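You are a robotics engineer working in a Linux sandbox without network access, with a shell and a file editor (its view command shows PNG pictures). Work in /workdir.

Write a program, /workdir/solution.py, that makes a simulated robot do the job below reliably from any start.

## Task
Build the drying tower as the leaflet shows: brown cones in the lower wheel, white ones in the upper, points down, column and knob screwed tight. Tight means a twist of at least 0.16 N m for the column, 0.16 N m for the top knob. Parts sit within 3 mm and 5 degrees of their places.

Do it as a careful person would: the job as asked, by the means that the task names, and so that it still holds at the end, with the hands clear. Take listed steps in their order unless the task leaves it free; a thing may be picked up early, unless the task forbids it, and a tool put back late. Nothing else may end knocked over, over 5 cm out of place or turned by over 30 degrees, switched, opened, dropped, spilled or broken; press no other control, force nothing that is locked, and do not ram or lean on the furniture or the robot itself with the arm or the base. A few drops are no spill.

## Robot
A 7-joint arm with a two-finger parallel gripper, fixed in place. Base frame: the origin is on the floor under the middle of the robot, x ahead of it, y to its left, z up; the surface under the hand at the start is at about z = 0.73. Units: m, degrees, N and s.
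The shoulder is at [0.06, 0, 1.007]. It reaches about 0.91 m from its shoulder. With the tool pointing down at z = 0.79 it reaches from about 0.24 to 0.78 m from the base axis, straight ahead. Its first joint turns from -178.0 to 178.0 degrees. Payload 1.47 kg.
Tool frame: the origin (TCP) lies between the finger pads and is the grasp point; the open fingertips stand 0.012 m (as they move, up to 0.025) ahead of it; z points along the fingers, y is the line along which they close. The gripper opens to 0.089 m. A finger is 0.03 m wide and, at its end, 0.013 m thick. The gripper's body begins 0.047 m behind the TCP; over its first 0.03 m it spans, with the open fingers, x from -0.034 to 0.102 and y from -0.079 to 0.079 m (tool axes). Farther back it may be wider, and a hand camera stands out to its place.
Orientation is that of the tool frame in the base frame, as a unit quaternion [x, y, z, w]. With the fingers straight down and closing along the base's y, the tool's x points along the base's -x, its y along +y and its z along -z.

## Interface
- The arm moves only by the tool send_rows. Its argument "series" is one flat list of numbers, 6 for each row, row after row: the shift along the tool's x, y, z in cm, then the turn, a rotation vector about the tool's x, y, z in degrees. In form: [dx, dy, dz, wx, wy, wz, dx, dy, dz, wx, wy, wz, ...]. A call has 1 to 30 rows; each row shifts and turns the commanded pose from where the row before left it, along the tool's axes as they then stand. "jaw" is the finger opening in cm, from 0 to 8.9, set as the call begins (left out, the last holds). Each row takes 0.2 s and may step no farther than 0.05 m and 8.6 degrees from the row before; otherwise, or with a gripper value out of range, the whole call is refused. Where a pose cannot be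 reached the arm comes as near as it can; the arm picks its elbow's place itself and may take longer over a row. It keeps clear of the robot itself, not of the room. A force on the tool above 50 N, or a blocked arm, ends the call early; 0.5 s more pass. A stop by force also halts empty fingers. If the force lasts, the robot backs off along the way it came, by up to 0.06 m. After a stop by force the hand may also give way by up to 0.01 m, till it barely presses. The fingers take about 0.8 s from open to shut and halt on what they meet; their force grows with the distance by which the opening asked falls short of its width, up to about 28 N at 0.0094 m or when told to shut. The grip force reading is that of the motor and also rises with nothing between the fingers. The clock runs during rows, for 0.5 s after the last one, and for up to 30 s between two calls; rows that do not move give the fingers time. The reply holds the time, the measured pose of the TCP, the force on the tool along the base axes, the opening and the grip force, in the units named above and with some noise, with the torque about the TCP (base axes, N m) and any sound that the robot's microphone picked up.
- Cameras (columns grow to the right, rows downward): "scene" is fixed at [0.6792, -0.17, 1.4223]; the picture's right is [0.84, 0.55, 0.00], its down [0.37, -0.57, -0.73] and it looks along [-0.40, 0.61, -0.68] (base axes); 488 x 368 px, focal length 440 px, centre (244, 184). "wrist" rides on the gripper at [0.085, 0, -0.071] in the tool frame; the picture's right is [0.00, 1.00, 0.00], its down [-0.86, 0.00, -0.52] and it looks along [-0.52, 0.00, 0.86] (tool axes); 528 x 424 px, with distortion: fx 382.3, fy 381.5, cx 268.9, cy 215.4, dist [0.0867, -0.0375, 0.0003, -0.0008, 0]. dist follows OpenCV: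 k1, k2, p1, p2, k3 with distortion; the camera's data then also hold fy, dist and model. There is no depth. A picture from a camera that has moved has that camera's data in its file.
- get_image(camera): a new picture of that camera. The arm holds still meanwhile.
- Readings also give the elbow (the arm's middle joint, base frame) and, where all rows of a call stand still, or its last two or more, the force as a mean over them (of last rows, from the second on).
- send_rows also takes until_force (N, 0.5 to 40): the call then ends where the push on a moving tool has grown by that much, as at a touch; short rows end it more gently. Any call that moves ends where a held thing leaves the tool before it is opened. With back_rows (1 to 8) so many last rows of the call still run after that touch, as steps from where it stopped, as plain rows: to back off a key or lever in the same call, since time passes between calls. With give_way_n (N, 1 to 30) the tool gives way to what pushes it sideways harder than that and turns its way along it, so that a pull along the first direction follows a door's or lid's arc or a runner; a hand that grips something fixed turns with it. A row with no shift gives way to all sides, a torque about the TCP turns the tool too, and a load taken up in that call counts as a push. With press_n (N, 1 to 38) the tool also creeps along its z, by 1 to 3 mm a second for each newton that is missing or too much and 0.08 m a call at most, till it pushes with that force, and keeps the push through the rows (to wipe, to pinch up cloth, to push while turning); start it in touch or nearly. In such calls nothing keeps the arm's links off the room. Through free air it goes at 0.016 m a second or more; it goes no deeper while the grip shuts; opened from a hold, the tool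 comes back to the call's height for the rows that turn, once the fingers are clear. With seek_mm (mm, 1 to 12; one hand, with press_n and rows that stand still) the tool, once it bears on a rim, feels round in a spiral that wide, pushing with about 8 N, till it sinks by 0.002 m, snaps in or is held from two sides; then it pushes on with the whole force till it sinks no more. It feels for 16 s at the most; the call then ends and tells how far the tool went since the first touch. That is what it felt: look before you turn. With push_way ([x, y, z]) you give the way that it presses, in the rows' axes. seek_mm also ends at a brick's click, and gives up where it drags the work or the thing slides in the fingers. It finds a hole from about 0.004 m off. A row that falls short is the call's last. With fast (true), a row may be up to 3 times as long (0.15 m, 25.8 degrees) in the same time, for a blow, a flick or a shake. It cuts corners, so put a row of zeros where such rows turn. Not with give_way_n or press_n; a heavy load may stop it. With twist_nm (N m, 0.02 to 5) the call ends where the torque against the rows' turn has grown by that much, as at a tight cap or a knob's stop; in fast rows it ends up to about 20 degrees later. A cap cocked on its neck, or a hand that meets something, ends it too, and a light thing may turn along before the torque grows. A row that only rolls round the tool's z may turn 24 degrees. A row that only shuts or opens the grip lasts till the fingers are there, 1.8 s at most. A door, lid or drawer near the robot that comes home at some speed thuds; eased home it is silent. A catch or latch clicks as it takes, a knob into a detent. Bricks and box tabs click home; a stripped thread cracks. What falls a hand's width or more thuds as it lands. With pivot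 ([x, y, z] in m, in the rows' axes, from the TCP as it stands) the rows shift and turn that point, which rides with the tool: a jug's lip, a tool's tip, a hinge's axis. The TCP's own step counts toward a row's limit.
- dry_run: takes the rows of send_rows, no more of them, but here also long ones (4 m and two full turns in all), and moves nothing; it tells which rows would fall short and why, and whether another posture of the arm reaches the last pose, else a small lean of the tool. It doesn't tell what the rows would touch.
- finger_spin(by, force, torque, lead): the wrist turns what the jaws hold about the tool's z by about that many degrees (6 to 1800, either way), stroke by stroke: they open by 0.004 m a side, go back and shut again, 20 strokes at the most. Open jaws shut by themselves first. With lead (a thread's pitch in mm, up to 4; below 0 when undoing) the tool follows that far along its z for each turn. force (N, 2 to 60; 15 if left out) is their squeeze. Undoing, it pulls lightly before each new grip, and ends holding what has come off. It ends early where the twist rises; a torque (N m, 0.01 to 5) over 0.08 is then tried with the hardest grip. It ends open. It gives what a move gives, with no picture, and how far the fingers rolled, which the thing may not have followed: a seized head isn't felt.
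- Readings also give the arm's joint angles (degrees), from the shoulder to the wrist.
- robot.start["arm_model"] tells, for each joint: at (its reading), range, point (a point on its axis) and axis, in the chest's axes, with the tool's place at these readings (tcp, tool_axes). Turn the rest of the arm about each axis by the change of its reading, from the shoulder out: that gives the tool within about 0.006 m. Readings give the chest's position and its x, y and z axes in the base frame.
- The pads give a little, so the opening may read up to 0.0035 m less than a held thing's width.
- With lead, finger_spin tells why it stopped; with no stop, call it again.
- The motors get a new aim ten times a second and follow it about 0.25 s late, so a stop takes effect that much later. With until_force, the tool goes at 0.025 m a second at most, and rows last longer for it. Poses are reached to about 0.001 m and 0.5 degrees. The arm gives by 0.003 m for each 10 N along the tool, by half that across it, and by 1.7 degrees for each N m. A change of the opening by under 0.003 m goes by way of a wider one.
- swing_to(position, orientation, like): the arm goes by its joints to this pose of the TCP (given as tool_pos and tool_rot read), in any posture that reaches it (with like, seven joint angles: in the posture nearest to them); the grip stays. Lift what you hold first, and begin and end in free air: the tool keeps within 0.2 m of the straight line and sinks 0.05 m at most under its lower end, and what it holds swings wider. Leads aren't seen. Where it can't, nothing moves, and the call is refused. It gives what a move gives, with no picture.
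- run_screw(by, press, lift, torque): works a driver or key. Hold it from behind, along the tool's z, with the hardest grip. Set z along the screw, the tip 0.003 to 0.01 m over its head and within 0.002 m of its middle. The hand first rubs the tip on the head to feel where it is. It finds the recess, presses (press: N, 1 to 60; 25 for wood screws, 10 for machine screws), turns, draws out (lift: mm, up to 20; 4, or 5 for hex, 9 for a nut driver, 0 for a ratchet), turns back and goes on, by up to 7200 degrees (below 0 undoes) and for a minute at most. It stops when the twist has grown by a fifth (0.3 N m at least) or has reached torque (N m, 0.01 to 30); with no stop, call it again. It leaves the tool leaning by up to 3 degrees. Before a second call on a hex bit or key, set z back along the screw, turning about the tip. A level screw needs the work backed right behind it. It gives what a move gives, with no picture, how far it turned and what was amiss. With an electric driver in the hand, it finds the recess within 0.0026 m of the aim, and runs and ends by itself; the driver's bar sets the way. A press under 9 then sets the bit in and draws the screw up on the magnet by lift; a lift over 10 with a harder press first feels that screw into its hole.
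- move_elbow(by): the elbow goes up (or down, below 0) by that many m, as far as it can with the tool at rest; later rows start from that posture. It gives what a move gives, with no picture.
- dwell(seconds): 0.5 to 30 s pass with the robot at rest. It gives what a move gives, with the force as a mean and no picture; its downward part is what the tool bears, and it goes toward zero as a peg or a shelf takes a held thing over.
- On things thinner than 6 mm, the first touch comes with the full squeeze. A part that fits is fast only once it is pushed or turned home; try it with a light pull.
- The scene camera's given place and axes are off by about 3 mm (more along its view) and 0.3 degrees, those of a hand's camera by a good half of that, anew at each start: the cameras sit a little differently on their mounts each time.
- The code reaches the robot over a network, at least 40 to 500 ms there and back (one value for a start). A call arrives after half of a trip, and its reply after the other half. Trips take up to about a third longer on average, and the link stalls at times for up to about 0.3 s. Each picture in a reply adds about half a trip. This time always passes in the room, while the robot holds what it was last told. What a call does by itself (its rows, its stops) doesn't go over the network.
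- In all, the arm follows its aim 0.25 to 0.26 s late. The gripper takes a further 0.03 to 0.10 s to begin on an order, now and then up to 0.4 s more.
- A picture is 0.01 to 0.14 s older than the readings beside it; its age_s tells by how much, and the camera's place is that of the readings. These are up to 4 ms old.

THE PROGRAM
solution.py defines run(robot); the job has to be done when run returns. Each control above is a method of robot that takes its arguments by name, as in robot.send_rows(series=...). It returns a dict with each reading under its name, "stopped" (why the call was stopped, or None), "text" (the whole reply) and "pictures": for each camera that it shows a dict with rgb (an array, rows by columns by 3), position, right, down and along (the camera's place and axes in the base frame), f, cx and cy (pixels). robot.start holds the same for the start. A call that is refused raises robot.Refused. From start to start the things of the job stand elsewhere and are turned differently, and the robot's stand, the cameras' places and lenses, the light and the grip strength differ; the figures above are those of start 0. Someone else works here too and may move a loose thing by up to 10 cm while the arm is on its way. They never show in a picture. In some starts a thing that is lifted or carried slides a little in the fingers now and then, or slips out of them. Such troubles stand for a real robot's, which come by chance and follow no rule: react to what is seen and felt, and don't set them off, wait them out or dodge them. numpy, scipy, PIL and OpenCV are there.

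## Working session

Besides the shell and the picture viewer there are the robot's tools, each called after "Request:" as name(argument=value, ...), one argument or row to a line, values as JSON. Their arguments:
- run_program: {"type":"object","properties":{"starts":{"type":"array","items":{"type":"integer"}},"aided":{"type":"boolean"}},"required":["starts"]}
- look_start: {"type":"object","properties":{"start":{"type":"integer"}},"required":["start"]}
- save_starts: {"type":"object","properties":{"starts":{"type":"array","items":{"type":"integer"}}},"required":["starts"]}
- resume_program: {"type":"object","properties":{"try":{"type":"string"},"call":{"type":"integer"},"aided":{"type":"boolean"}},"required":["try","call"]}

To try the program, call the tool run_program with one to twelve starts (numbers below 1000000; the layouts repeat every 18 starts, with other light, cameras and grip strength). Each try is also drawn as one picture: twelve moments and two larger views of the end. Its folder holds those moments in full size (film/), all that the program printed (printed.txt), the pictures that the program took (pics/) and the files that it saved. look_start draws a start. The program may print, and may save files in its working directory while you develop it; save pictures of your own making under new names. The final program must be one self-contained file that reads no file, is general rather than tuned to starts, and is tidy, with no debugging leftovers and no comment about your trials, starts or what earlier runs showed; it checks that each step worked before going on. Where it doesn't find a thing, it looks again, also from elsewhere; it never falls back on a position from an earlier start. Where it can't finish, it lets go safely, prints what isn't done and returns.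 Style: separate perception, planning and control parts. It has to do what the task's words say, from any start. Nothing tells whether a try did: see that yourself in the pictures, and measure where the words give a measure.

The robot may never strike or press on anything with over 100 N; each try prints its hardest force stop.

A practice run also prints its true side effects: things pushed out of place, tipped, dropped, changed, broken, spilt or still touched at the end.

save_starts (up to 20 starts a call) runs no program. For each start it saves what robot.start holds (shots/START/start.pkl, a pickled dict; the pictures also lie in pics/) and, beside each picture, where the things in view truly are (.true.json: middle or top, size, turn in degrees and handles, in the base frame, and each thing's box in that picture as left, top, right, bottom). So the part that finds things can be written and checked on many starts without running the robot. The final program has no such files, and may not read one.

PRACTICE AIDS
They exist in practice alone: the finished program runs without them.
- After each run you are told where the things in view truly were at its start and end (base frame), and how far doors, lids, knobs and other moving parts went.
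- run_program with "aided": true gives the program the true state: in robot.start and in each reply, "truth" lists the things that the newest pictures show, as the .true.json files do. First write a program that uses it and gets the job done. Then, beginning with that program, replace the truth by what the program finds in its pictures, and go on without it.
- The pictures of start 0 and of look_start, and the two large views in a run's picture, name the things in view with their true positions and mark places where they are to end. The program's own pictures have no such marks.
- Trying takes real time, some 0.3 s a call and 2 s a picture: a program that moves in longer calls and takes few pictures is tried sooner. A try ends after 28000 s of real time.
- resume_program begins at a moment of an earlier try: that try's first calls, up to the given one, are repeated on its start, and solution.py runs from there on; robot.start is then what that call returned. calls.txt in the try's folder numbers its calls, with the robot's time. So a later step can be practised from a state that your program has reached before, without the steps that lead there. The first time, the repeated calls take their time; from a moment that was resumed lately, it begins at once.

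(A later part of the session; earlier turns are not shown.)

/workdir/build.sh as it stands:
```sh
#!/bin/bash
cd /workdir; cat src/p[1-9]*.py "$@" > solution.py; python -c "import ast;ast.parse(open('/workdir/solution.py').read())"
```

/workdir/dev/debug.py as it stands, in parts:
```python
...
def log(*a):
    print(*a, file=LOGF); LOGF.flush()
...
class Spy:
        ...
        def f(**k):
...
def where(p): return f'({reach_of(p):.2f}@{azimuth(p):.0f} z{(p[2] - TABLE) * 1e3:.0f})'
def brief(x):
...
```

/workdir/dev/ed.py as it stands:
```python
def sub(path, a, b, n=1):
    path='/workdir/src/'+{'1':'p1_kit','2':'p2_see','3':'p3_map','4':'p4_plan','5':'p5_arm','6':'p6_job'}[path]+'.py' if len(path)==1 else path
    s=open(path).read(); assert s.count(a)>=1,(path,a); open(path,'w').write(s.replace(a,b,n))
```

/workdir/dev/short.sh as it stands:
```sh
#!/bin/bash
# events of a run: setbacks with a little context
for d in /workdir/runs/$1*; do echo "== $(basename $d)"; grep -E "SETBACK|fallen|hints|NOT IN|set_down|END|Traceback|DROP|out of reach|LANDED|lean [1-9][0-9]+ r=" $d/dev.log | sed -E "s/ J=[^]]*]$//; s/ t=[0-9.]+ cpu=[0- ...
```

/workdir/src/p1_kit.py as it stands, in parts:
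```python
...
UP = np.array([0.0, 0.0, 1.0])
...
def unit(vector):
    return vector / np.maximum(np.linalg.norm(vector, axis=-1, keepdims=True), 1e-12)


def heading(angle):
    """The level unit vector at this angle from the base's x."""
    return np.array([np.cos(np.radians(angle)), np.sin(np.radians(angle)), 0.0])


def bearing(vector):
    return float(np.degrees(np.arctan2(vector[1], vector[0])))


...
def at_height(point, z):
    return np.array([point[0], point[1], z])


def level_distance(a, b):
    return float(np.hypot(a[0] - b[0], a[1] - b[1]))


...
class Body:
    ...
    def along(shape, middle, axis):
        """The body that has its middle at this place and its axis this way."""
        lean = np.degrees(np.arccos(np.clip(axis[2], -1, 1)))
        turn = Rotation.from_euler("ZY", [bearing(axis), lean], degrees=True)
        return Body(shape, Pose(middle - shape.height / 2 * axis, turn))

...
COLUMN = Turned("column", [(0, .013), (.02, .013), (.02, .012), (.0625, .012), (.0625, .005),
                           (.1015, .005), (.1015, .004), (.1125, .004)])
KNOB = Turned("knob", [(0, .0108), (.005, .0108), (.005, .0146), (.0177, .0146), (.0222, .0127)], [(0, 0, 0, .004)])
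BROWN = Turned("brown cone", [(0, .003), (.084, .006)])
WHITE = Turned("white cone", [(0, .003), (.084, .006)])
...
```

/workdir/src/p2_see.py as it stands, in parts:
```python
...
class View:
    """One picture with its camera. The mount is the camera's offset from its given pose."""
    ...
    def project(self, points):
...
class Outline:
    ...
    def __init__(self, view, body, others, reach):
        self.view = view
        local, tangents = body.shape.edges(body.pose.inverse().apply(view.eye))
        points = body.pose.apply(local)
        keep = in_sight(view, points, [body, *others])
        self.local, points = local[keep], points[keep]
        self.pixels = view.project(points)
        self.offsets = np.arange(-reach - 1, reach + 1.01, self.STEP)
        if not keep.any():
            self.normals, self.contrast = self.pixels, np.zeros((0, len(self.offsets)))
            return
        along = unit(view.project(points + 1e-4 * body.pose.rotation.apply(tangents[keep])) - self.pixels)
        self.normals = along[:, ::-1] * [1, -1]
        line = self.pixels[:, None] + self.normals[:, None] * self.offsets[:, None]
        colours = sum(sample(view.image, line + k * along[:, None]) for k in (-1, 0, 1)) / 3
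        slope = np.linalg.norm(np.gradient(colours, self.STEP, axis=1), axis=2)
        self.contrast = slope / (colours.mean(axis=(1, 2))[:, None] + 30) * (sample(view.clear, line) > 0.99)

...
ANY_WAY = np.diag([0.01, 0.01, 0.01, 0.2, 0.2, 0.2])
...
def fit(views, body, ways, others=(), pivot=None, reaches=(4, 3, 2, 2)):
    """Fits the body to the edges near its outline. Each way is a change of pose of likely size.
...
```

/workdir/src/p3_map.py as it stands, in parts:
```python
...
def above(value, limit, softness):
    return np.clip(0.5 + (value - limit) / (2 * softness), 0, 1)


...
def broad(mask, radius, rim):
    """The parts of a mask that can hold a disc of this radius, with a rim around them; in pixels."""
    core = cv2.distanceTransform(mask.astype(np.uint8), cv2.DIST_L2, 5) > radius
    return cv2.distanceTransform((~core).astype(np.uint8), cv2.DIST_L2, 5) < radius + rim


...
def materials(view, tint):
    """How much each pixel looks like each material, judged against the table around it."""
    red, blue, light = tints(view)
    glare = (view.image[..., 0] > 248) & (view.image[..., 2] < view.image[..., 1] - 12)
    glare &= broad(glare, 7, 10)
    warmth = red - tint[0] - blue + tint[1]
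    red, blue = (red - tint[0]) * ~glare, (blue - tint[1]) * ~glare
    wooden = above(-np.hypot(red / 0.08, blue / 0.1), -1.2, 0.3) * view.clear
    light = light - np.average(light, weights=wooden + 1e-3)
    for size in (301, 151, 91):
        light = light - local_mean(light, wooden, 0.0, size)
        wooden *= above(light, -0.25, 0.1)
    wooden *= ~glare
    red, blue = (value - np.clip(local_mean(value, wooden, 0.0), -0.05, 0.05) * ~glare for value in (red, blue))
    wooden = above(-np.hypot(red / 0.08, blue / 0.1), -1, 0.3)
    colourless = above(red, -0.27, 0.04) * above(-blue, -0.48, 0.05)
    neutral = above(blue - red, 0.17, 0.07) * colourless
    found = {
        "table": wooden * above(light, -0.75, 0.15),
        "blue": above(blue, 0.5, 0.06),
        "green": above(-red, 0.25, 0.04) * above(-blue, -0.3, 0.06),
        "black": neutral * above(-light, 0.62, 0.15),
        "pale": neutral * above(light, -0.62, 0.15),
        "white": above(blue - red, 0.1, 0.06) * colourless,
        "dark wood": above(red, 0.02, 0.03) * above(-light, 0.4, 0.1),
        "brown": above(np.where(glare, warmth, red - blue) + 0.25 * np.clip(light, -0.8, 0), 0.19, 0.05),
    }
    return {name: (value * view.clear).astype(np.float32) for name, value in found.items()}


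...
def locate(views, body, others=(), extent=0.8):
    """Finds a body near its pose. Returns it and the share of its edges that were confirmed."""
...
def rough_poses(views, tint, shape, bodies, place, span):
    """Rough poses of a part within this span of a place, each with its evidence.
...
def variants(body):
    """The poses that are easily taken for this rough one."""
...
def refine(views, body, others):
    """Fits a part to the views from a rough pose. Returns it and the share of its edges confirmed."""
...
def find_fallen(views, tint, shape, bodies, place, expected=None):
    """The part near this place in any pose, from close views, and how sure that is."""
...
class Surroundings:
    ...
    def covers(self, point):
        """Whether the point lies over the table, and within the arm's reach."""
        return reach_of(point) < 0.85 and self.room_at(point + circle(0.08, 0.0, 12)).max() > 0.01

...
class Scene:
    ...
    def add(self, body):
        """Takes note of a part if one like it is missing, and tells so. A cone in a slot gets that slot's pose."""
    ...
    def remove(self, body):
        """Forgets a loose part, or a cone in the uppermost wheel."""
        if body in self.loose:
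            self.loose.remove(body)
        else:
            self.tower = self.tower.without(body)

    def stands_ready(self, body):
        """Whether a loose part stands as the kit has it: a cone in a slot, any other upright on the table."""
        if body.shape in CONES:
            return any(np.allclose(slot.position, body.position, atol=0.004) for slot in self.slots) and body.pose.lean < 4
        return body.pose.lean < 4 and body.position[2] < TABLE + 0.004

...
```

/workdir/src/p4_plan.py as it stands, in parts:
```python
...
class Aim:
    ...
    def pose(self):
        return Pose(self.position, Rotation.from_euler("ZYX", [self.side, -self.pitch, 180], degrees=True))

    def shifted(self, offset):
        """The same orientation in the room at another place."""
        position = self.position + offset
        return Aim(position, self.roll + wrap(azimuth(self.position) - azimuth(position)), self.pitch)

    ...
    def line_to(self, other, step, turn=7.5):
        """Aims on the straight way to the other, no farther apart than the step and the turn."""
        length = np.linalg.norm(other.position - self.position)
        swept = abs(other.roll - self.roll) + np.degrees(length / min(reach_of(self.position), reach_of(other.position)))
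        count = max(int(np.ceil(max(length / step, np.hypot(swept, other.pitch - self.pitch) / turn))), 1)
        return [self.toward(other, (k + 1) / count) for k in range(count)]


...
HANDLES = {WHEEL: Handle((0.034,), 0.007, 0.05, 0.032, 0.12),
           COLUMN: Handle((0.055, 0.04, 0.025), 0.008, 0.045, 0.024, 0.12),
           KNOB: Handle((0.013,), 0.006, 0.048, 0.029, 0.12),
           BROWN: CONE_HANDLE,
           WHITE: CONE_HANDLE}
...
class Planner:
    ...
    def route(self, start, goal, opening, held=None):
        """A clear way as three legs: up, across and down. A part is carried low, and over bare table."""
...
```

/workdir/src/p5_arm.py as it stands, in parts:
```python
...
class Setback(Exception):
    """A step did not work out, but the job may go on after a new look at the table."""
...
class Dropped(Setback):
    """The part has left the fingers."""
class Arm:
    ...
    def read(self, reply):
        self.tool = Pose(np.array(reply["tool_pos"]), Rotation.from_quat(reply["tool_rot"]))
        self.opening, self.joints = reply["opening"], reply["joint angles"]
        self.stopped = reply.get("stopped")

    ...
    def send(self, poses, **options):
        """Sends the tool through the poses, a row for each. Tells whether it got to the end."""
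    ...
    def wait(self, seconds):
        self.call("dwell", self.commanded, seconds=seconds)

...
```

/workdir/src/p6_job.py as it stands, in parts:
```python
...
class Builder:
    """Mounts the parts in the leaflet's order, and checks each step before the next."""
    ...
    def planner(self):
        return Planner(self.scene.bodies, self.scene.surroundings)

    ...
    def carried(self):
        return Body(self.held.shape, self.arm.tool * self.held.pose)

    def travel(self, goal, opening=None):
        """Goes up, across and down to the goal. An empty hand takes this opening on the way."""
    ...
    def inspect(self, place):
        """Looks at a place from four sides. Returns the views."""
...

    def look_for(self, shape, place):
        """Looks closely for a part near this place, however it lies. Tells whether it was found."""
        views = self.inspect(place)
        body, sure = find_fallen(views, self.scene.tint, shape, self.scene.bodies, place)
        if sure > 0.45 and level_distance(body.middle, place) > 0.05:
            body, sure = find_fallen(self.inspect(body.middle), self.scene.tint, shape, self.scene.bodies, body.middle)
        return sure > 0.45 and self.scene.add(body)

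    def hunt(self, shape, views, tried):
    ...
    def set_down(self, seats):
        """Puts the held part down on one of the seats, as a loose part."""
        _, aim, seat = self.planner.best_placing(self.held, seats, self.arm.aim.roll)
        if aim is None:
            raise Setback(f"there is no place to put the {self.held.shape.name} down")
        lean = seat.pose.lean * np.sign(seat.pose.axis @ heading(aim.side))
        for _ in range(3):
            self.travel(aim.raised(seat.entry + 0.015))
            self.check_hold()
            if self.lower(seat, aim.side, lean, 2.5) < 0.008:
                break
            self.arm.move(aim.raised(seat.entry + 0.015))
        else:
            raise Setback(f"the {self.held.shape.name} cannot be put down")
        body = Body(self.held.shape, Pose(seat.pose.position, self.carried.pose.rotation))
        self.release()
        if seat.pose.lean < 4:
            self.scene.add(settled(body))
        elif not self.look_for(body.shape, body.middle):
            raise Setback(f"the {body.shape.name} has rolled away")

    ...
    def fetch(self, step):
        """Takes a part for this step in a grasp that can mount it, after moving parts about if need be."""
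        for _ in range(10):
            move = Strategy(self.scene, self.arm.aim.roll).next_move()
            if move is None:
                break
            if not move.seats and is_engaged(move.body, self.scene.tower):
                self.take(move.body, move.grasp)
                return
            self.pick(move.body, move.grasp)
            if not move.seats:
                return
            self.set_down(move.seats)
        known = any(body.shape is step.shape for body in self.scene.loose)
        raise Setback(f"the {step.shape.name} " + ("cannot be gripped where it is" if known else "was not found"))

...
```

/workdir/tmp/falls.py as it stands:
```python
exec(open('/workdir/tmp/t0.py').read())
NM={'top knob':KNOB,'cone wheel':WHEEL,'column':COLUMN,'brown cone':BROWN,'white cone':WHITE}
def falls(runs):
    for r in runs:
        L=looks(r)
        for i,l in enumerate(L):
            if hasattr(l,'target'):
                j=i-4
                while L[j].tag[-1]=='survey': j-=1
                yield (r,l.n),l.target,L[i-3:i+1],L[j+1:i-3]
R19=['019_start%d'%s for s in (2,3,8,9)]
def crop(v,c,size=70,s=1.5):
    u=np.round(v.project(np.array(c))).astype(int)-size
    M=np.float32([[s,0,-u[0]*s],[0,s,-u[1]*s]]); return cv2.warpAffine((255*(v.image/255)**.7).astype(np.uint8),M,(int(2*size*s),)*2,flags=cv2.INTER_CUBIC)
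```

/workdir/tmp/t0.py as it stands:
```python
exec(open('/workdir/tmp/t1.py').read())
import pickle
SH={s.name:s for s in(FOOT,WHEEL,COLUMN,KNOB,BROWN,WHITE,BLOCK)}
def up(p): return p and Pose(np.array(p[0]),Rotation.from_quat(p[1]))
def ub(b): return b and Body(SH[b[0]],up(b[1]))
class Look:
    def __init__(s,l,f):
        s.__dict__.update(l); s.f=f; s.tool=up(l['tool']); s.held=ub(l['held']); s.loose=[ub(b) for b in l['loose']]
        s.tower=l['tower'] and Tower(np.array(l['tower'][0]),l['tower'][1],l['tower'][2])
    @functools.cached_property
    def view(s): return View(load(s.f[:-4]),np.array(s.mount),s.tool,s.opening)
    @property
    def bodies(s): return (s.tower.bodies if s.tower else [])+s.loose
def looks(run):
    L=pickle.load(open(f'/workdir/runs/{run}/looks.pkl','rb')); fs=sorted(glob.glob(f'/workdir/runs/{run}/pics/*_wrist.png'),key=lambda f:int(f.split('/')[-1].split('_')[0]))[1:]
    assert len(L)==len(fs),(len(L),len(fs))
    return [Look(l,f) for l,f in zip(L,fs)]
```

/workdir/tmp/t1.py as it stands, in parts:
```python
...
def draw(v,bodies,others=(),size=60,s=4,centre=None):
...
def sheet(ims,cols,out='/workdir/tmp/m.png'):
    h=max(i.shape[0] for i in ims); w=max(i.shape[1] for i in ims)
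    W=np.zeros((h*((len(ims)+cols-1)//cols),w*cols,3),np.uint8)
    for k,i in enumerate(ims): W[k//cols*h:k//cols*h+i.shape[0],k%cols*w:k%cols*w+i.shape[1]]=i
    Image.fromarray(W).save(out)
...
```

```bash
cd /workdir; cat > tmp/u9.py <<'E'
import os
exec(open('/workdir/tmp/falls.py').read())
def groups(run):
    L=looks(run); i=0
    while i<len(L):
        if L[i].tag[-2:]==['look_for','inspect'] and i+3<len(L): yield L[i:i+4]; i+=4
        else: i+=1
def cases(runs,shape):
    for r in runs:
        for G in groups(r):
            place=np.mean([x.tool.position for x in G],axis=0); known=[b.middle for b in G[0].bodies if b.shape is shape]
            T=[t for x in G for t in x.truth if NM.get(t['name']) is shape and level_distance(t['centre'],place)<.1 and all(np.linalg.norm(k-t['centre'])>.01 for k in known)]
            if T: yield r,G,T[0]
def allcases(pat='02[1-9]'):
    for key,t,close,sv in falls(R19): yield key[0],close,t
    runs=sorted(os.path.basename(os.path.dirname(p)) for p in glob.glob(f'/workdir/runs/{pat}*/looks.pkl'))
    for shape in (COLUMN,KNOB,BROWN,WHITE):
        seen={}
        for r,G,t in cases(runs,shape):
            key=(r,tuple(np.round(t['centre'],2))); seen[key]=seen.get(key,0)+1
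            if seen[key]<=2: yield r,G,t
if len(sys.argv)>1 and sys.argv[1] in '01':
  for i,(r,G,t) in enumerate(allcases()):
    if i%2!=int(sys.argv[1]): continue
    shape=NM[t['name']]; l=G[-1]; V=[x.view for x in G]; place=at_height(np.mean([x.tool.position for x in G],axis=0),.76)
    t0=time.time(); b,sh=find_fallen(V,l.tint,shape,l.bodies,place)
    if b is None: print(r,l.n,shape.name,'NONE'); continue
    e=(b.middle-t['centre'])*1e3; bad=np.linalg.norm(e)>3 or abs(b.pose.lean-t['tilt'])>3
    print(r[:3]+r[9:],l.n,shape.name[:5],f'{time.time()-t0:.0f}s {sh:.2f} lean {b.pose.lean:.0f}/{t["tilt"]} err {np.linalg.norm(e):.1f}',f'BAD off {level_distance(place,t["centre"]):.2f}' if bad else '',flush=True)
E
export OMP_NUM_THREADS=1 OPENBLAS_NUM_THREADS=1; (timeout 570 python tmp/u9.py 0 > tmp/o0.txt 2>&1 &  timeout 570 python tmp/u9.py 1 > tmp/o1.txt 2>&1; wait); cat tmp/o0.txt tmp/o1.txt
```

```text
0192 141 brown 10s 0.82 lean 0/0 err 1.2 
0192 291 knob 18s 0.70 lean 180/180 err 1.1 
0192 417 white 9s 0.79 lean 0/0 err 1.6 
0193 190 brown 10s 0.86 lean 5/5 err 1.2 
0193 283 white 11s 0.74 lean 19/20 err 1.0 
0198 119 brown 10s 0.79 lean 0/0 err 1.7 
0198 251 brown 22s 0.84 lean 0/0 err 0.7 
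0198 364 white 16s 0.83 lean 80/79 err 1.1 
0198 500 white 18s 0.71 lean 88/90 err 181.6 BAD off 0.01
0199 109 brown 9s 0.86 lean 0/0 err 0.4 
0199 236 knob 9s 0.75 lean 180/180 err 0.4 
0215 110 colum 31s 0.60 lean 0/0 err 0.6 
02510 126 colum 41s 0.62 lean 90/91 err 2.8 
02510 198 colum 45s 0.43 lean 84/91 err 5.8 BAD off 0.04
02511 176 colum 24s 0.54 lean 0/0 err 0.4 
02512 91 colum 28s 0.64 lean 0/0 err 0.5 
0211 227 knob 10s 0.81 lean 0/0 err 1.1 
02114 296 knob 13s 0.85 lean 0/0 err 0.1 
0245 102 brown 8s 0.79 lean 0/0 err 1.1 
0245 239 brown 9s 0.82 lean 0/0 err 1.4 
0257 203 brown 10s 0.52 lean 94/88 err 4.3 BAD off 0.00
025_start7 261 brown cone NONE
0216 513 white 16s 0.90 lean 0/0 err 1.1 
0192 230 brown 18s 0.93 lean 88/88 err 0.6 
0192 338 white 15s 0.77 lean 57/57 err 1.2 
0193 121 brown 9s 0.83 lean 0/0 err 0.9 
0193 248 knob 9s 0.80 lean 0/0 err 0.9 
0193 365 white 17s 0.85 lean 112/112 err 0.1 
0198 203 brown 13s 0.74 lean 0/0 err 1.4 
0198 311 knob 11s 0.75 lean 0/0 err 0.6 
0198 451 white 13s 0.83 lean 88/88 err 2.3 
0198 565 white 18s 0.79 lean 88/88 err 32.9 BAD off 0.01
0199 180 brown 12s 0.77 lean 0/88 err 111.3 BAD off 0.01
0199 332 white 20s 0.85 lean 79/79 err 0.5 
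0215 121 colum 42s 0.59 lean 0/0 err 1.5 
02510 163 colum 46s 0.66 lean 91/91 err 1.9 
02510 225 colum 37s 0.59 lean 91/91 err 1.8 
02511 202 colum 25s 0.56 lean 0/0 err 0.7 
02512 142 colum 33s 0.61 lean 0/0 err 0.6 
02114 251 knob 12s 0.83 lean 0/0 err 0.7 
02511 216 knob 11s 0.73 lean 180/180 err 0.1 
0245 152 brown 9s 0.80 lean 0/0 err 0.5 
0257 195 brown 10s 0.59 lean 87/88 err 1.0 
025_start7 244 brown cone NONE
0216 383 white 11s 0.90 lean 0/0 err 1.2 
```

```bash
cd /workdir; dev/short.sh 025_start7 | head -40; cat > tmp/v1.py <<'E'
import sys; sys.argv=['x']
exec(open('/workdir/tmp/u9.py').read())
ims=[]
for r,G,t in cases(['025_start7'],BROWN):
    print(G[-1].n,t['centre'],t['tilt'])
    if G[-1].n in(203,244):
        for l in G: ims.append(crop(l.view,t['centre'],100,1.2))
sheet(ims,4)
E
python tmp/v1.py
```

```text
== 025_start7
  NOT IN PLACE
  DROP brown cone(0.39@72 z101) lean 0 at row 20/23 tower 0.062
#174 !!! SETBACK deliberate drop
  hints cpu=94 
  fallen brown cone(0.43@78 z9) lean 94 share 0.55 err [-0.1  1.5  3.8] lean 93.8/88
  fallen brown cone(0.43@78 z9) lean 94 share 0.52 err [-0.1  1.5  4.1] lean 94.2/88
#203 take brown cone(0.43@78 z9) lean 94 r=0.418 roll=50 pitch=0
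#211 set_down 18 seats lean 90
  fallen  share 0.00 
#244 !!! SETBACK the brown cone has rolled away
  hints cpu=164 (0.44@36 z44)
  fallen  share 0.00 
  hints cpu=228 (0.50@31 z15)
  fallen  share 0.00 
  hints cpu=311 
#290 !!! SETBACK the brown cone was not found
  hints cpu=338 (0.44@36 z43)
  fallen  share 0.00 
  hints cpu=388 (0.48@32 z9)
  fallen  share 0.00 
  hints cpu=431 (0.47@33 z16)
#335 !!! SETBACK the brown cone was not found
  hints cpu=447 
  fallen  share 0.00 
  hints cpu=491 
  hints cpu=541 
#365 !!! SETBACK the brown cone was not found
  hints cpu=563 
  fallen  share 0.00 
  hints cpu=617 (0.47@32 z10)
  fallen  share 0.00 
  hints cpu=684 (0.47@32 z10) (0.43@36 z39)
#411 !!! SETBACK the brown cone was not found
END #411 t=1250.2 done=6 cpu=684
195 [0.153, 0.418, 0.735] 88
203 [0.153, 0.418, 0.735] 88
244 [0.384, 0.231, 0.734] 88
261 [0.384, 0.231, 0.734] 88
306 [0.384, 0.231, 0.734] 88
327 [0.384, 0.231, 0.734] 88
352 [0.384, 0.231, 0.734] 88
382 [0.384, 0.231, 0.734] 88
403 [0.384, 0.231, 0.734] 88
```

View /workdir/tmp/m.png

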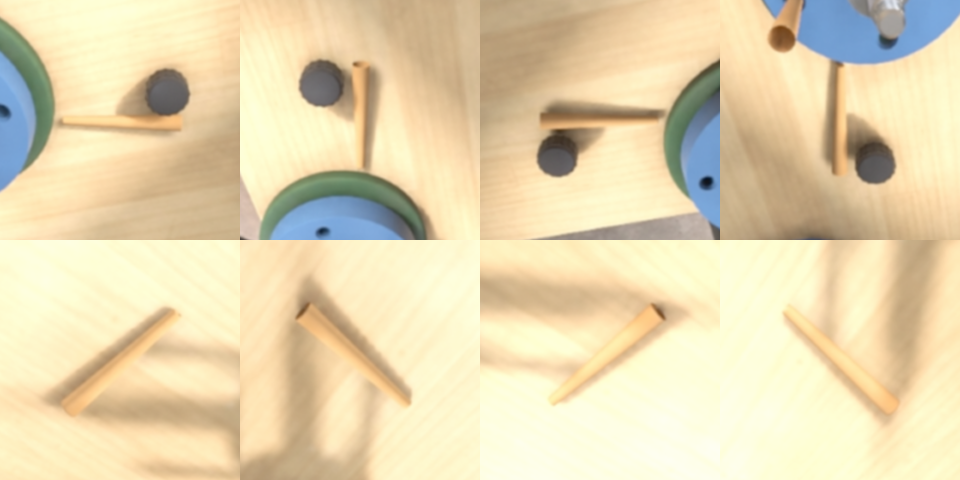

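```bash
cd /workdir; cat > tmp/v1.py <<'E'
import sys; sys.argv=['x']
exec(open('/workdir/tmp/u9.py').read())
ims=[]
for r,G,t in cases(['025_start7'],BROWN):
    if G[-1].n in(244,):
        for l in G: ims.append(crop(l.view,t['centre'],100,1.2))
        for l in G:
            v=l.view; M=materials(v,l.tint); w=View.__new__(View); w.__dict__.update(v.__dict__); w.image=np.dstack([M['brown'],M['table'],M['white']])*255; ims.append(crop(w,t['centre'],100,1.2))
            u=v.project(np.array(t['centre'])).astype(int); print(l.tint, v.image[u[1],u[0]], v.image[u[1]+25,u[0]], v.image[u[1]-25,u[0]],v.image[u[1],u[0]+25])
        for l in G: ims.append(cv2.resize(l.view.image.astype(np.uint8),(240,193)))
sheet(ims,4)
E
python tmp/v1.py
```

```text
(np.float32(0.19669533), np.float32(-0.33300638)) [228.6 163.2  95.8] [240.6 195.3 135.2] [255.  239.6 179.1] [250.2 211.9 157.4]
(np.float32(0.19669533), np.float32(-0.33300638)) [223.4 161.   95.3] [245.5 207.6 150.4] [237.3 195.4 137.4] [254.7 228.3 171.1]
(np.float32(0.19669533), np.float32(-0.33300638)) [255.  228.7 146.5] [254.3 254.8 202.3] [254.7 227.  161.9] [253.4 226.5 164.8]
(np.float32(0.19669533), np.float32(-0.33300638)) [254.9 215.9 136.5] [254.8 243.3 180.3] [252.2 214.1 157. ] [254.3 220.1 157. ]
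```

View /workdir/tmp/m.png

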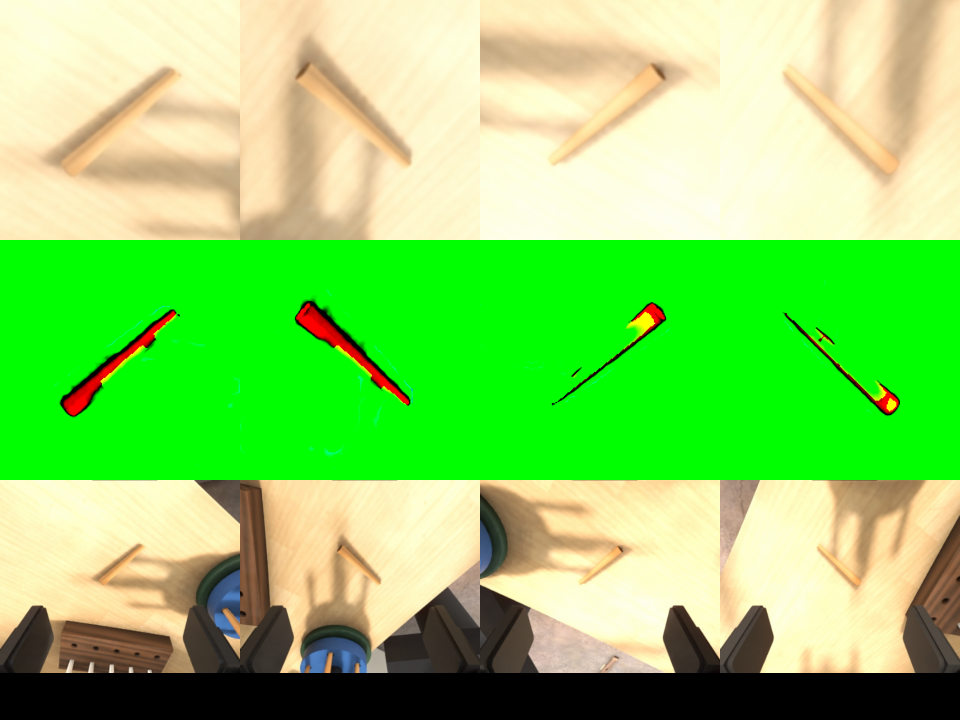

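```bash
cd /workdir; python - <<'E'
exec(open('/workdir/dev/ed.py').read())
sub('3','''    glare &= broad(glare, 7, 10)
    warmth = red - tint[0] - blue + tint[1]
''','''    yellowness = (tint[1] - blue) * glare
    glare &= broad(glare, 7, 10)
''')
sub('3','''above(np.where(glare, warmth, red - blue) + 0.25 * np.clip(light, -0.8, 0), 0.19, 0.05)''','''above(np.maximum(red - blue + 0.25 * np.clip(light, -0.8, 0), 2.8 * yellowness), 0.19, 0.05)''')
E
cat >> tmp/v1.py <<'E'
for r,G,t in cases(['025_start7'],BROWN):
    l=G[-1]; V=[x.view for x in G]; place=at_height(np.mean([x.tool.position for x in G],axis=0),.76)
    if l.n>270: break
    print([(round(e,2),round(b.pose.lean),np.round((b.middle-t['centre'])*1e3)) for e,b in rough_poses(V,l.tint,BROWN,l.bodies,place,.11)])
    b,sh=find_fallen(V,l.tint,BROWN,l.bodies,place); print(l.n,sh,b and b.pose.lean,b and (b.middle-t['centre'])*1e3)
    if l.n==203:
        d=heading(bearing(b.pose.axis))
        for s in (1,-1):
            x=Body.along(BROWN,np.array(t['centre']),unit(s*d+.035*UP)); print(s,[(round(sh,2),round(y.pose.lean)) for y,sh in (fit(V,x,ANY_WAY*.5,l.bodies,x.middle),refine(V,x,l.bodies))])
            ims+= [draw(v,[fit(V,x,ANY_WAY*.5,l.bodies,x.middle)[0]],l.bodies,size=60,s=2) for v in V]
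sheet(ims[4:8]+ims[12:],4)
E
python tmp/v1.py
```

```text
(np.float32(0.19669533), np.float32(-0.33300638)) [228.6 163.2  95.8] [240.6 195.3 135.2] [255.  239.6 179.1] [250.2 211.9 157.4]
(np.float32(0.19669533), np.float32(-0.33300638)) [223.4 161.   95.3] [245.5 207.6 150.4] [237.3 195.4 137.4] [254.7 228.3 171.1]
(np.float32(0.19669533), np.float32(-0.33300638)) [255.  228.7 146.5] [254.3 254.8 202.3] [254.7 227.  161.9] [253.4 226.5 164.8]
(np.float32(0.19669533), np.float32(-0.33300638)) [254.9 215.9 136.5] [254.8 243.3 180.3] [252.2 214.1 157. ] [254.3 220.1 157. ]
[(0.65, 88, array([-1.,  2., -2.]))]
195 0.576294481754303 86.89731023890428 [0.1 0.8 0.3]
[(0.6, 88, array([-1.,  3., -1.]))]
203 0.5225375890731812 94.30511925099177 [-0.1  1.5  4.1]
1 [(0.52, 94), (0.52, 94)]
-1 [(0.4, 83), (0.39, 81)]
[(0.7, 88, array([-0.,  2.,  2.]))]
244 0.6665922999382019 88.02580228247594 [0.1 1.3 0.5]
[(0.69, 88, array([3., 3., 1.]))]
261 0.6189749836921692 88.30805033309547 [-0.2  1.2  0.8]
```

View /workdir/tmp/m.png

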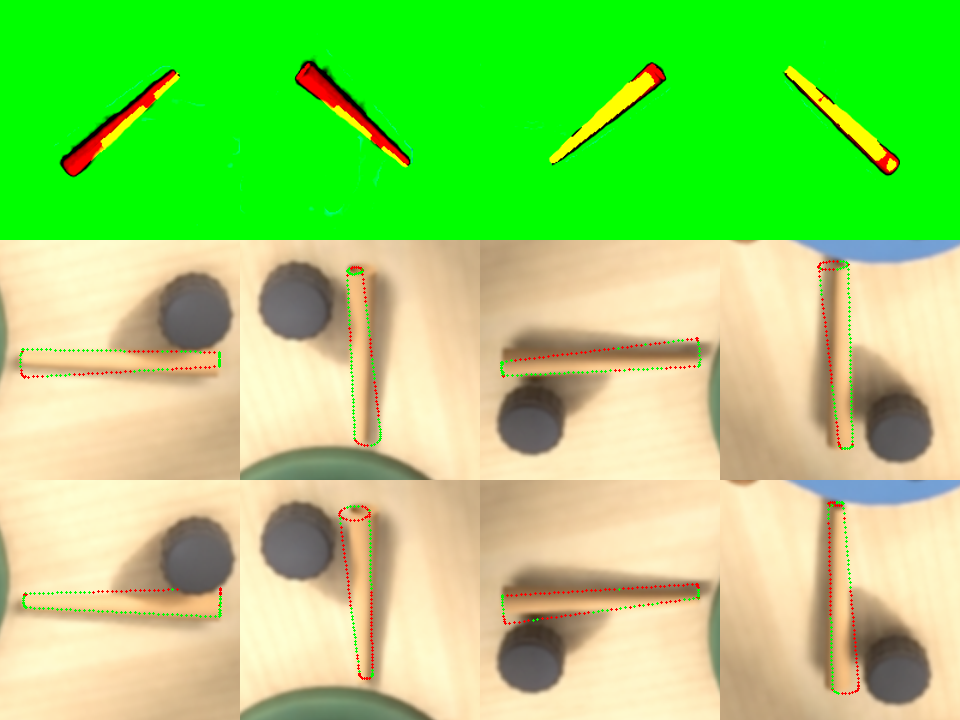

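```bash
cd /workdir; python - <<'E'
exec(open('/workdir/dev/ed.py').read())
sub('2','''        slope = np.linalg.norm(np.gradient(colours, self.STEP, axis=1), axis=2)
''','''        if body.shape is BROWN and body.pose.lean > CHL:
            colours = 128 + CHG * (colours - colours.mean(axis=2, keepdims=True)) / (colours.mean(axis=2, keepdims=True) + 20)
        slope = np.linalg.norm(np.gradient(colours, self.STEP, axis=1), axis=2)
''')
E
cat > tmp/v2.py <<'E'
import sys; sys.argv=['x']
exec(open('/workdir/tmp/u9.py').read())
CHL=20
for r,G,t in allcases():
    if t['name']!='brown cone' or t['tilt']<20: continue
    l=G[-1]; V=[x.view for x in G]; place=at_height(np.mean([x.tool.position for x in G],axis=0),.76)
    seeds=[b for _,b in rough_poses(V,l.tint,BROWN,l.bodies,place,.11)]
    seeds=[b for b in seeds if np.linalg.norm(b.middle-t['centre'])<.02]
    for CHL,CHG in ((999,0),(20,200),(20,300),(20,450)):
        F=[refine(V,b,l.bodies) for s in seeds for b in variants(s)]
        print(r,l.n,CHG,t['tilt'],[(round(s,2),round(b.pose.lean,1),round(float(np.linalg.norm(b.middle-t['centre']))*1e3,1)) for b,s in F])
E
python tmp/v2.py
```

```text
019_start2 230 0 88 [(0.93, 88.0, 0.6), (0.53, 91.9, 0.9)]
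019_start2 230 200 88 [(0.38, 88.2, 2.0), (0.36, 91.9, 2.2)]
019_start2 230 300 88 [(0.48, 88.2, 2.0), (0.44, 91.9, 2.2)]
019_start2 230 450 88 [(0.58, 88.2, 1.9), (0.5, 91.9, 2.3)]
019_start9 180 0 88 [(0.57, 88.8, 0.7), (0.57, 88.8, 0.7), (0.4, 95.5, 1.6), (0.4, 98.6, 1.7)]
019_start9 180 200 88 [(0.71, 88.1, 0.8), (0.71, 88.1, 0.8), (0.41, 92.0, 1.0), (0.41, 92.0, 1.0)]
019_start9 180 300 88 [(0.82, 88.1, 0.8), (0.82, 88.1, 0.8), (0.47, 92.1, 1.0), (0.47, 92.1, 1.0)]
019_start9 180 450 88 [(0.89, 88.1, 0.8), (0.89, 88.1, 0.8), (0.51, 92.2, 1.0), (0.51, 92.1, 1.0)]
025_start7 195 0 88 [(0.58, 86.9, 0.8), (0.47, 89.9, 1.8), (0.56, 93.9, 1.6), (0.56, 93.9, 1.6)]
025_start7 195 200 88 [(0.6, 87.7, 0.8), (0.6, 87.7, 0.8), (0.35, 94.2, 1.2), (0.35, 94.2, 1.2)]
025_start7 195 300 88 [(0.68, 87.7, 0.7), (0.68, 87.7, 0.8), (0.41, 94.2, 1.2), (0.4, 94.2, 1.2)]
025_start7 195 450 88 [(0.74, 87.7, 0.8), (0.74, 87.7, 0.8), (0.45, 94.2, 1.2), (0.45, 94.4, 1.2)]
025_start7 203 0 88 [(0.49, 88.8, 0.9), (0.49, 89.0, 0.9), (0.52, 94.3, 1.6), (0.52, 94.3, 1.6)]
025_start7 203 200 88 [(0.61, 88.0, 0.9), (0.61, 88.0, 0.9), (0.42, 91.8, 1.4), (0.42, 91.8, 1.4)]
025_start7 203 300 88 [(0.7, 88.0, 0.9), (0.7, 88.0, 0.9), (0.48, 91.8, 1.4), (0.48, 91.8, 1.4)]
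025_start7 203 450 88 [(0.75, 88.0, 0.9), (0.75, 88.0, 0.9), (0.53, 91.8, 1.4), (0.53, 91.8, 1.4)]
025_start7 244 0 88 [(0.66, 88.0, 1.3), (0.67, 88.0, 1.3), (0.39, 95.3, 2.7), (0.39, 95.2, 2.6)]
025_start7 244 200 88 [(0.47, 88.4, 1.0), (0.47, 88.4, 1.0), (0.32, 93.8, 1.4), (0.33, 93.9, 1.4)]
025_start7 244 300 88 [(0.6, 88.4, 1.0), (0.59, 88.4, 1.0), (0.41, 93.9, 1.4), (0.41, 93.8, 1.4)]
025_start7 244 450 88 [(0.67, 88.4, 1.0), (0.66, 88.4, 1.0), (0.48, 93.9, 1.4), (0.48, 93.8, 1.4)]
025_start7 261 0 88 [(0.62, 88.3, 1.5), (0.62, 88.3, 1.5), (0.36, 94.3, 2.4), (0.36, 94.3, 2.4)]
025_start7 261 200 88 [(0.53, 88.0, 1.4), (0.53, 88.0, 1.4), (0.31, 92.8, 1.9), (0.31, 93.1, 1.8)]
025_start7 261 300 88 [(0.66, 88.0, 1.4), (0.65, 88.0, 1.3), (0.4, 92.7, 1.9), (0.39, 92.6, 1.9)]
025_start7 261 450 88 [(0.75, 88.0, 1.4), (0.74, 88.0, 1.4), (0.46, 92.5, 1.9), (0.46, 92.7, 1.9)]
```

```bash
cd /workdir; python - <<'E'
exec(open('/workdir/dev/ed.py').read())
sub('2','''            colours = 128 + CHG * (colours - colours.mean(axis=2, keepdims=True)) / (colours.mean(axis=2, keepdims=True) + 20)
''','''            light = colours.mean(axis=2, keepdims=True)
            colours = 128 + CHG * light + 450 * (colours - light) / (light + 20)
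''')
E
cat > tmp/v2.py <<'E'
import sys; sys.argv=['x']
exec(open('/workdir/tmp/u9.py').read())
CHL=20; rng=np.random.default_rng(0)
for r,G,t in allcases():
    if t['name']!='brown cone' or t['tilt']<20: continue
    l=G[-1]; V=[x.view for x in G]; place=at_height(np.mean([x.tool.position for x in G],axis=0),.76)
    seeds=[b for _,b in rough_poses(V,l.tint,BROWN,l.bodies,place,.11)]
    seeds=[b for b in seeds if np.linalg.norm(b.middle-t['centre'])<.02]
    for CHL,CHG in ((20,0),(20,.3),(20,.5)):
        F=[refine(V,b,l.bodies) for s in seeds for b in variants(s)[:3:2]]
        b=max(F,key=lambda f:f[1])[0]
        N=[Body(BROWN,b.pose.shifted(.05*heading(a))) for a in range(0,360,45)]
        print(r,l.n,CHG,t['tilt'],[(round(s,2),round(b.pose.lean,1),round(float(np.linalg.norm(b.middle-t['centre']))*1e3,1)) for b,s in F],'single',[round(locate([v],b,l.bodies)[1],2) for v in V],'empty',np.round([locate(V[:1],n,l.bodies)[1] for n in N],2).tolist())
E
python tmp/v2.py
```

```text
019_start2 230 0 88 [(0.58, 88.2, 1.9)] single [0.62, 0.63, 0.75, 0.63] empty [0.35, 0.28, 0.21, 0.18, 0.17, 0.16, 0.21, 0.19]
019_start2 230 0.3 88 [(0.49, 88.2, 29.8)] single [0.47, 0.5, 0.51, 0.48] empty [0.26, 0.31, 0.11, 0.19, 0.15, 0.09, 0.15, 0.18]
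019_start2 230 0.5 88 [(0.53, 89.2, 1.1)] single [0.52, 0.49, 0.53, 0.69] empty [0.35, 0.3, 0.21, 0.17, 0.16, 0.13, 0.17, 0.18]
019_start9 180 0 88 [(0.89, 88.1, 0.8), (0.51, 92.2, 1.0)] single [0.89, 0.93, 0.77, 0.9] empty [0.09, 0.07, 0.03, 0.11, 0.03, 0.04, 0.03, 0.16]
019_start9 180 0.3 88 [(0.86, 88.1, 0.8), (0.5, 92.1, 1.0)] single [0.87, 0.9, 0.75, 0.86] empty [0.07, 0.06, 0.02, 0.08, 0.03, 0.03, 0.02, 0.17]
019_start9 180 0.5 88 [(0.84, 88.1, 0.8), (0.5, 92.1, 1.0)] single [0.85, 0.88, 0.75, 0.84] empty [0.08, 0.05, 0.03, 0.07, 0.03, 0.02, 0.02, 0.17]
025_start7 195 0 88 [(0.74, 87.7, 0.8), (0.45, 94.2, 1.2)] single [0.66, 0.76, 0.78, 0.79] empty [0.15, 0.11, 0.1, 0.25, 0.11, 0.2, 0.18, 0.51]
025_start7 195 0.3 88 [(0.75, 87.7, 0.8), (0.46, 93.5, 1.1)] single [0.64, 0.83, 0.77, 0.78] empty [0.12, 0.08, 0.12, 0.24, 0.09, 0.18, 0.22, 0.54]
025_start7 195 0.5 88 [(0.8, 87.7, 0.8), (0.51, 93.4, 1.2)] single [0.64, 0.76, 0.83, 0.75] empty [0.11, 0.07, 0.12, 0.24, 0.09, 0.11, 0.32, 0.55]
025_start7 203 0 88 [(0.75, 88.0, 0.9), (0.53, 91.8, 1.4)] single [0.8, 0.77, 0.73, 0.71] empty [0.1, 0.08, 0.1, 0.3, 0.16, 0.17, 0.17, 0.54]
025_start7 203 0.3 88 [(0.75, 87.9, 0.9), (0.52, 91.8, 1.4)] single [0.76, 0.74, 0.77, 0.71] empty [0.07, 0.06, 0.08, 0.28, 0.14, 0.14, 0.13, 0.51]
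025_start7 203 0.5 88 [(0.78, 87.9, 1.0), (0.53, 91.7, 1.5)] single [0.74, 0.77, 0.86, 0.75] empty [0.06, 0.05, 0.08, 0.28, 0.09, 0.14, 0.13, 0.52]
025_start7 244 0 88 [(0.67, 88.4, 1.0), (0.48, 93.9, 1.4)] single [0.52, 0.62, 0.88, 0.84] empty [0.08, 0.19, 0.09, 0.1, 0.07, 0.15, 0.08, 0.05]
025_start7 244 0.3 88 [(0.64, 88.3, 1.0), (0.43, 93.7, 1.4)] single [0.46, 0.6, 0.84, 0.78] empty [0.05, 0.16, 0.07, 0.06, 0.05, 0.12, 0.05, 0.02]
025_start7 244 0.5 88 [(0.69, 87.4, 1.3), (0.42, 93.4, 1.5)] single [0.59, 0.68, 0.81, 0.72] empty [0.06, 0.17, 0.07, 0.08, 0.04, 0.12, 0.04, 0.03]
025_start7 261 0 88 [(0.75, 88.0, 1.4), (0.46, 92.5, 1.9)] single [0.87, 0.81, 0.6, 0.66] empty [0.09, 0.2, 0.1, 0.05, 0.11, 0.25, 0.04, 0.04]
025_start7 261 0.3 88 [(0.69, 88.0, 1.4), (0.44, 93.4, 1.8)] single [0.83, 0.77, 0.59, 0.63] empty [0.06, 0.18, 0.07, 0.03, 0.07, 0.25, 0.02, 0.02]
025_start7 261 0.5 88 [(0.7, 87.9, 1.4), (0.42, 93.7, 1.8)] single [0.78, 0.76, 0.65, 0.65] empty [0.06, 0.15, 0.07, 0.03, 0.05, 0.26, 0.02, 0.02]
```

```bash
cd /workdir; python - <<'E'
exec(open('/workdir/dev/ed.py').read())
sub('2','''        if body.shape is BROWN and body.pose.lean > CHL:
            light = colours.mean(axis=2, keepdims=True)
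            colours = 128 + CHG * light + 450 * (colours - light) / (light + 20)
''','''        if body.shape is BROWN and body.pose.lean > 20:
            # On the table a brown cone stands out less than its shadow, so only the hue counts.
            light = colours.mean(axis=2, keepdims=True)
            colours = 128 + 450 * (colours - light) / (light + 20)
''')
sub('6','''    def look_for(self, shape, place):
        """Looks closely for a part near this place, however it lies. Tells whether it was found."""
        views = self.inspect(place)
        body, sure = find_fallen(views, self.scene.tint, shape, self.scene.bodies, place)
        if sure > 0.45 and level_distance(body.middle, place) > 0.05:
            body, sure = find_fallen(self.inspect(body.middle), self.scene.tint, shape, self.scene.bodies, body.middle)
        return sure > 0.45 and self.scene.add(body)
''','''    def look_for(self, shape, place, body=None):
        """Looks closely for a part near this place, however it lies. Tells whether it was found.

        A doubtful find, or one off to the side, is looked at once more.
        """
        for _ in range(2):
            body, sure = find_fallen(self.inspect(place), self.scene.tint, shape, self.scene.bodies, place, body)
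            if sure < 0.3 or not self.scene.surroundings.covers(body.middle):
                return False
            if sure > 0.5 and level_distance(body.middle, place) < 0.05:
                break
            place = body.middle
        return sure > (0.36 if shape is COLUMN and body.pose.lean < 4 else 0.45) and self.scene.add(body)
''')
sub('6','''self.look_for(body.shape, body.middle):''','''self.look_for(body.shape, body.middle, body):''')
sub('6','''        known = any(body.shape is step.shape for body in self.scene.loose)
        raise Setback(''','''        known = [body for body in self.scene.loose if body.shape is step.shape]
        for body in known:
            if not self.scene.stands_ready(body):
                self.lost_at = body.middle
                self.scene.remove(body)
        raise Setback(''')
E
cat > dev/drops.py <<'E'


def sabotage(B):
    import random
    rng = random.Random(int(abs(B.middle) * 1000) + int(SPY.start['pictures']['wrist']['rgb'].sum()) % 1000 + SEED)
    count = [0]; travel = Builder.travel; per = collections.Counter()
    def travel2(s, goal, opening=None):
        if not s.held or count[0] >= MAXDROPS or per[s.scene.tower.done] >= 1 or rng.random() > CHANCE[s.held.shape.name] or level_distance(goal.position, s.arm.tool.position) < 0.03:
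            return travel(s, goal, opening)
        count[0] += 1; per[s.scene.tower.done] += 1
        legs = s.planner.route(s.arm.aim, goal, s.arm.opening, s.held)
        way = [s.arm.aim] + [a for leg in legs for a in leg]
        way = [b for a, c in zip(way, way[1:]) for b in a.line_to(c, 0.036, 8.0) if np.linalg.norm(c.position - a.position) > 1e-4]
        k = rng.randrange(0, len(way))
        s.arm.send([a.pose for a in way[:k]] or [s.arm.commanded])
        log(f'  DROP {brief(s.carried)} at row {k}/{len(way)} tower {level_distance(s.carried.middle, s.scene.tower.position):.3f}')
        s.arm.send([a.pose for a in (way[k:k + 1] * 2)], jaw=HANDLES[s.held.shape].wide * 100)
        s.arm.wait(1.5)
        raise Dropped('deliberate drop')
    Builder.travel = travel2
SEED, MAXDROPS = 0, 5
CHANCE = {'wheel': .3, 'column': .6, 'knob': .7, 'brown cone': .3, 'white cone': .4}
E
./build.sh dev/debug.py dev/drops.py
```

```text
(no output)
```

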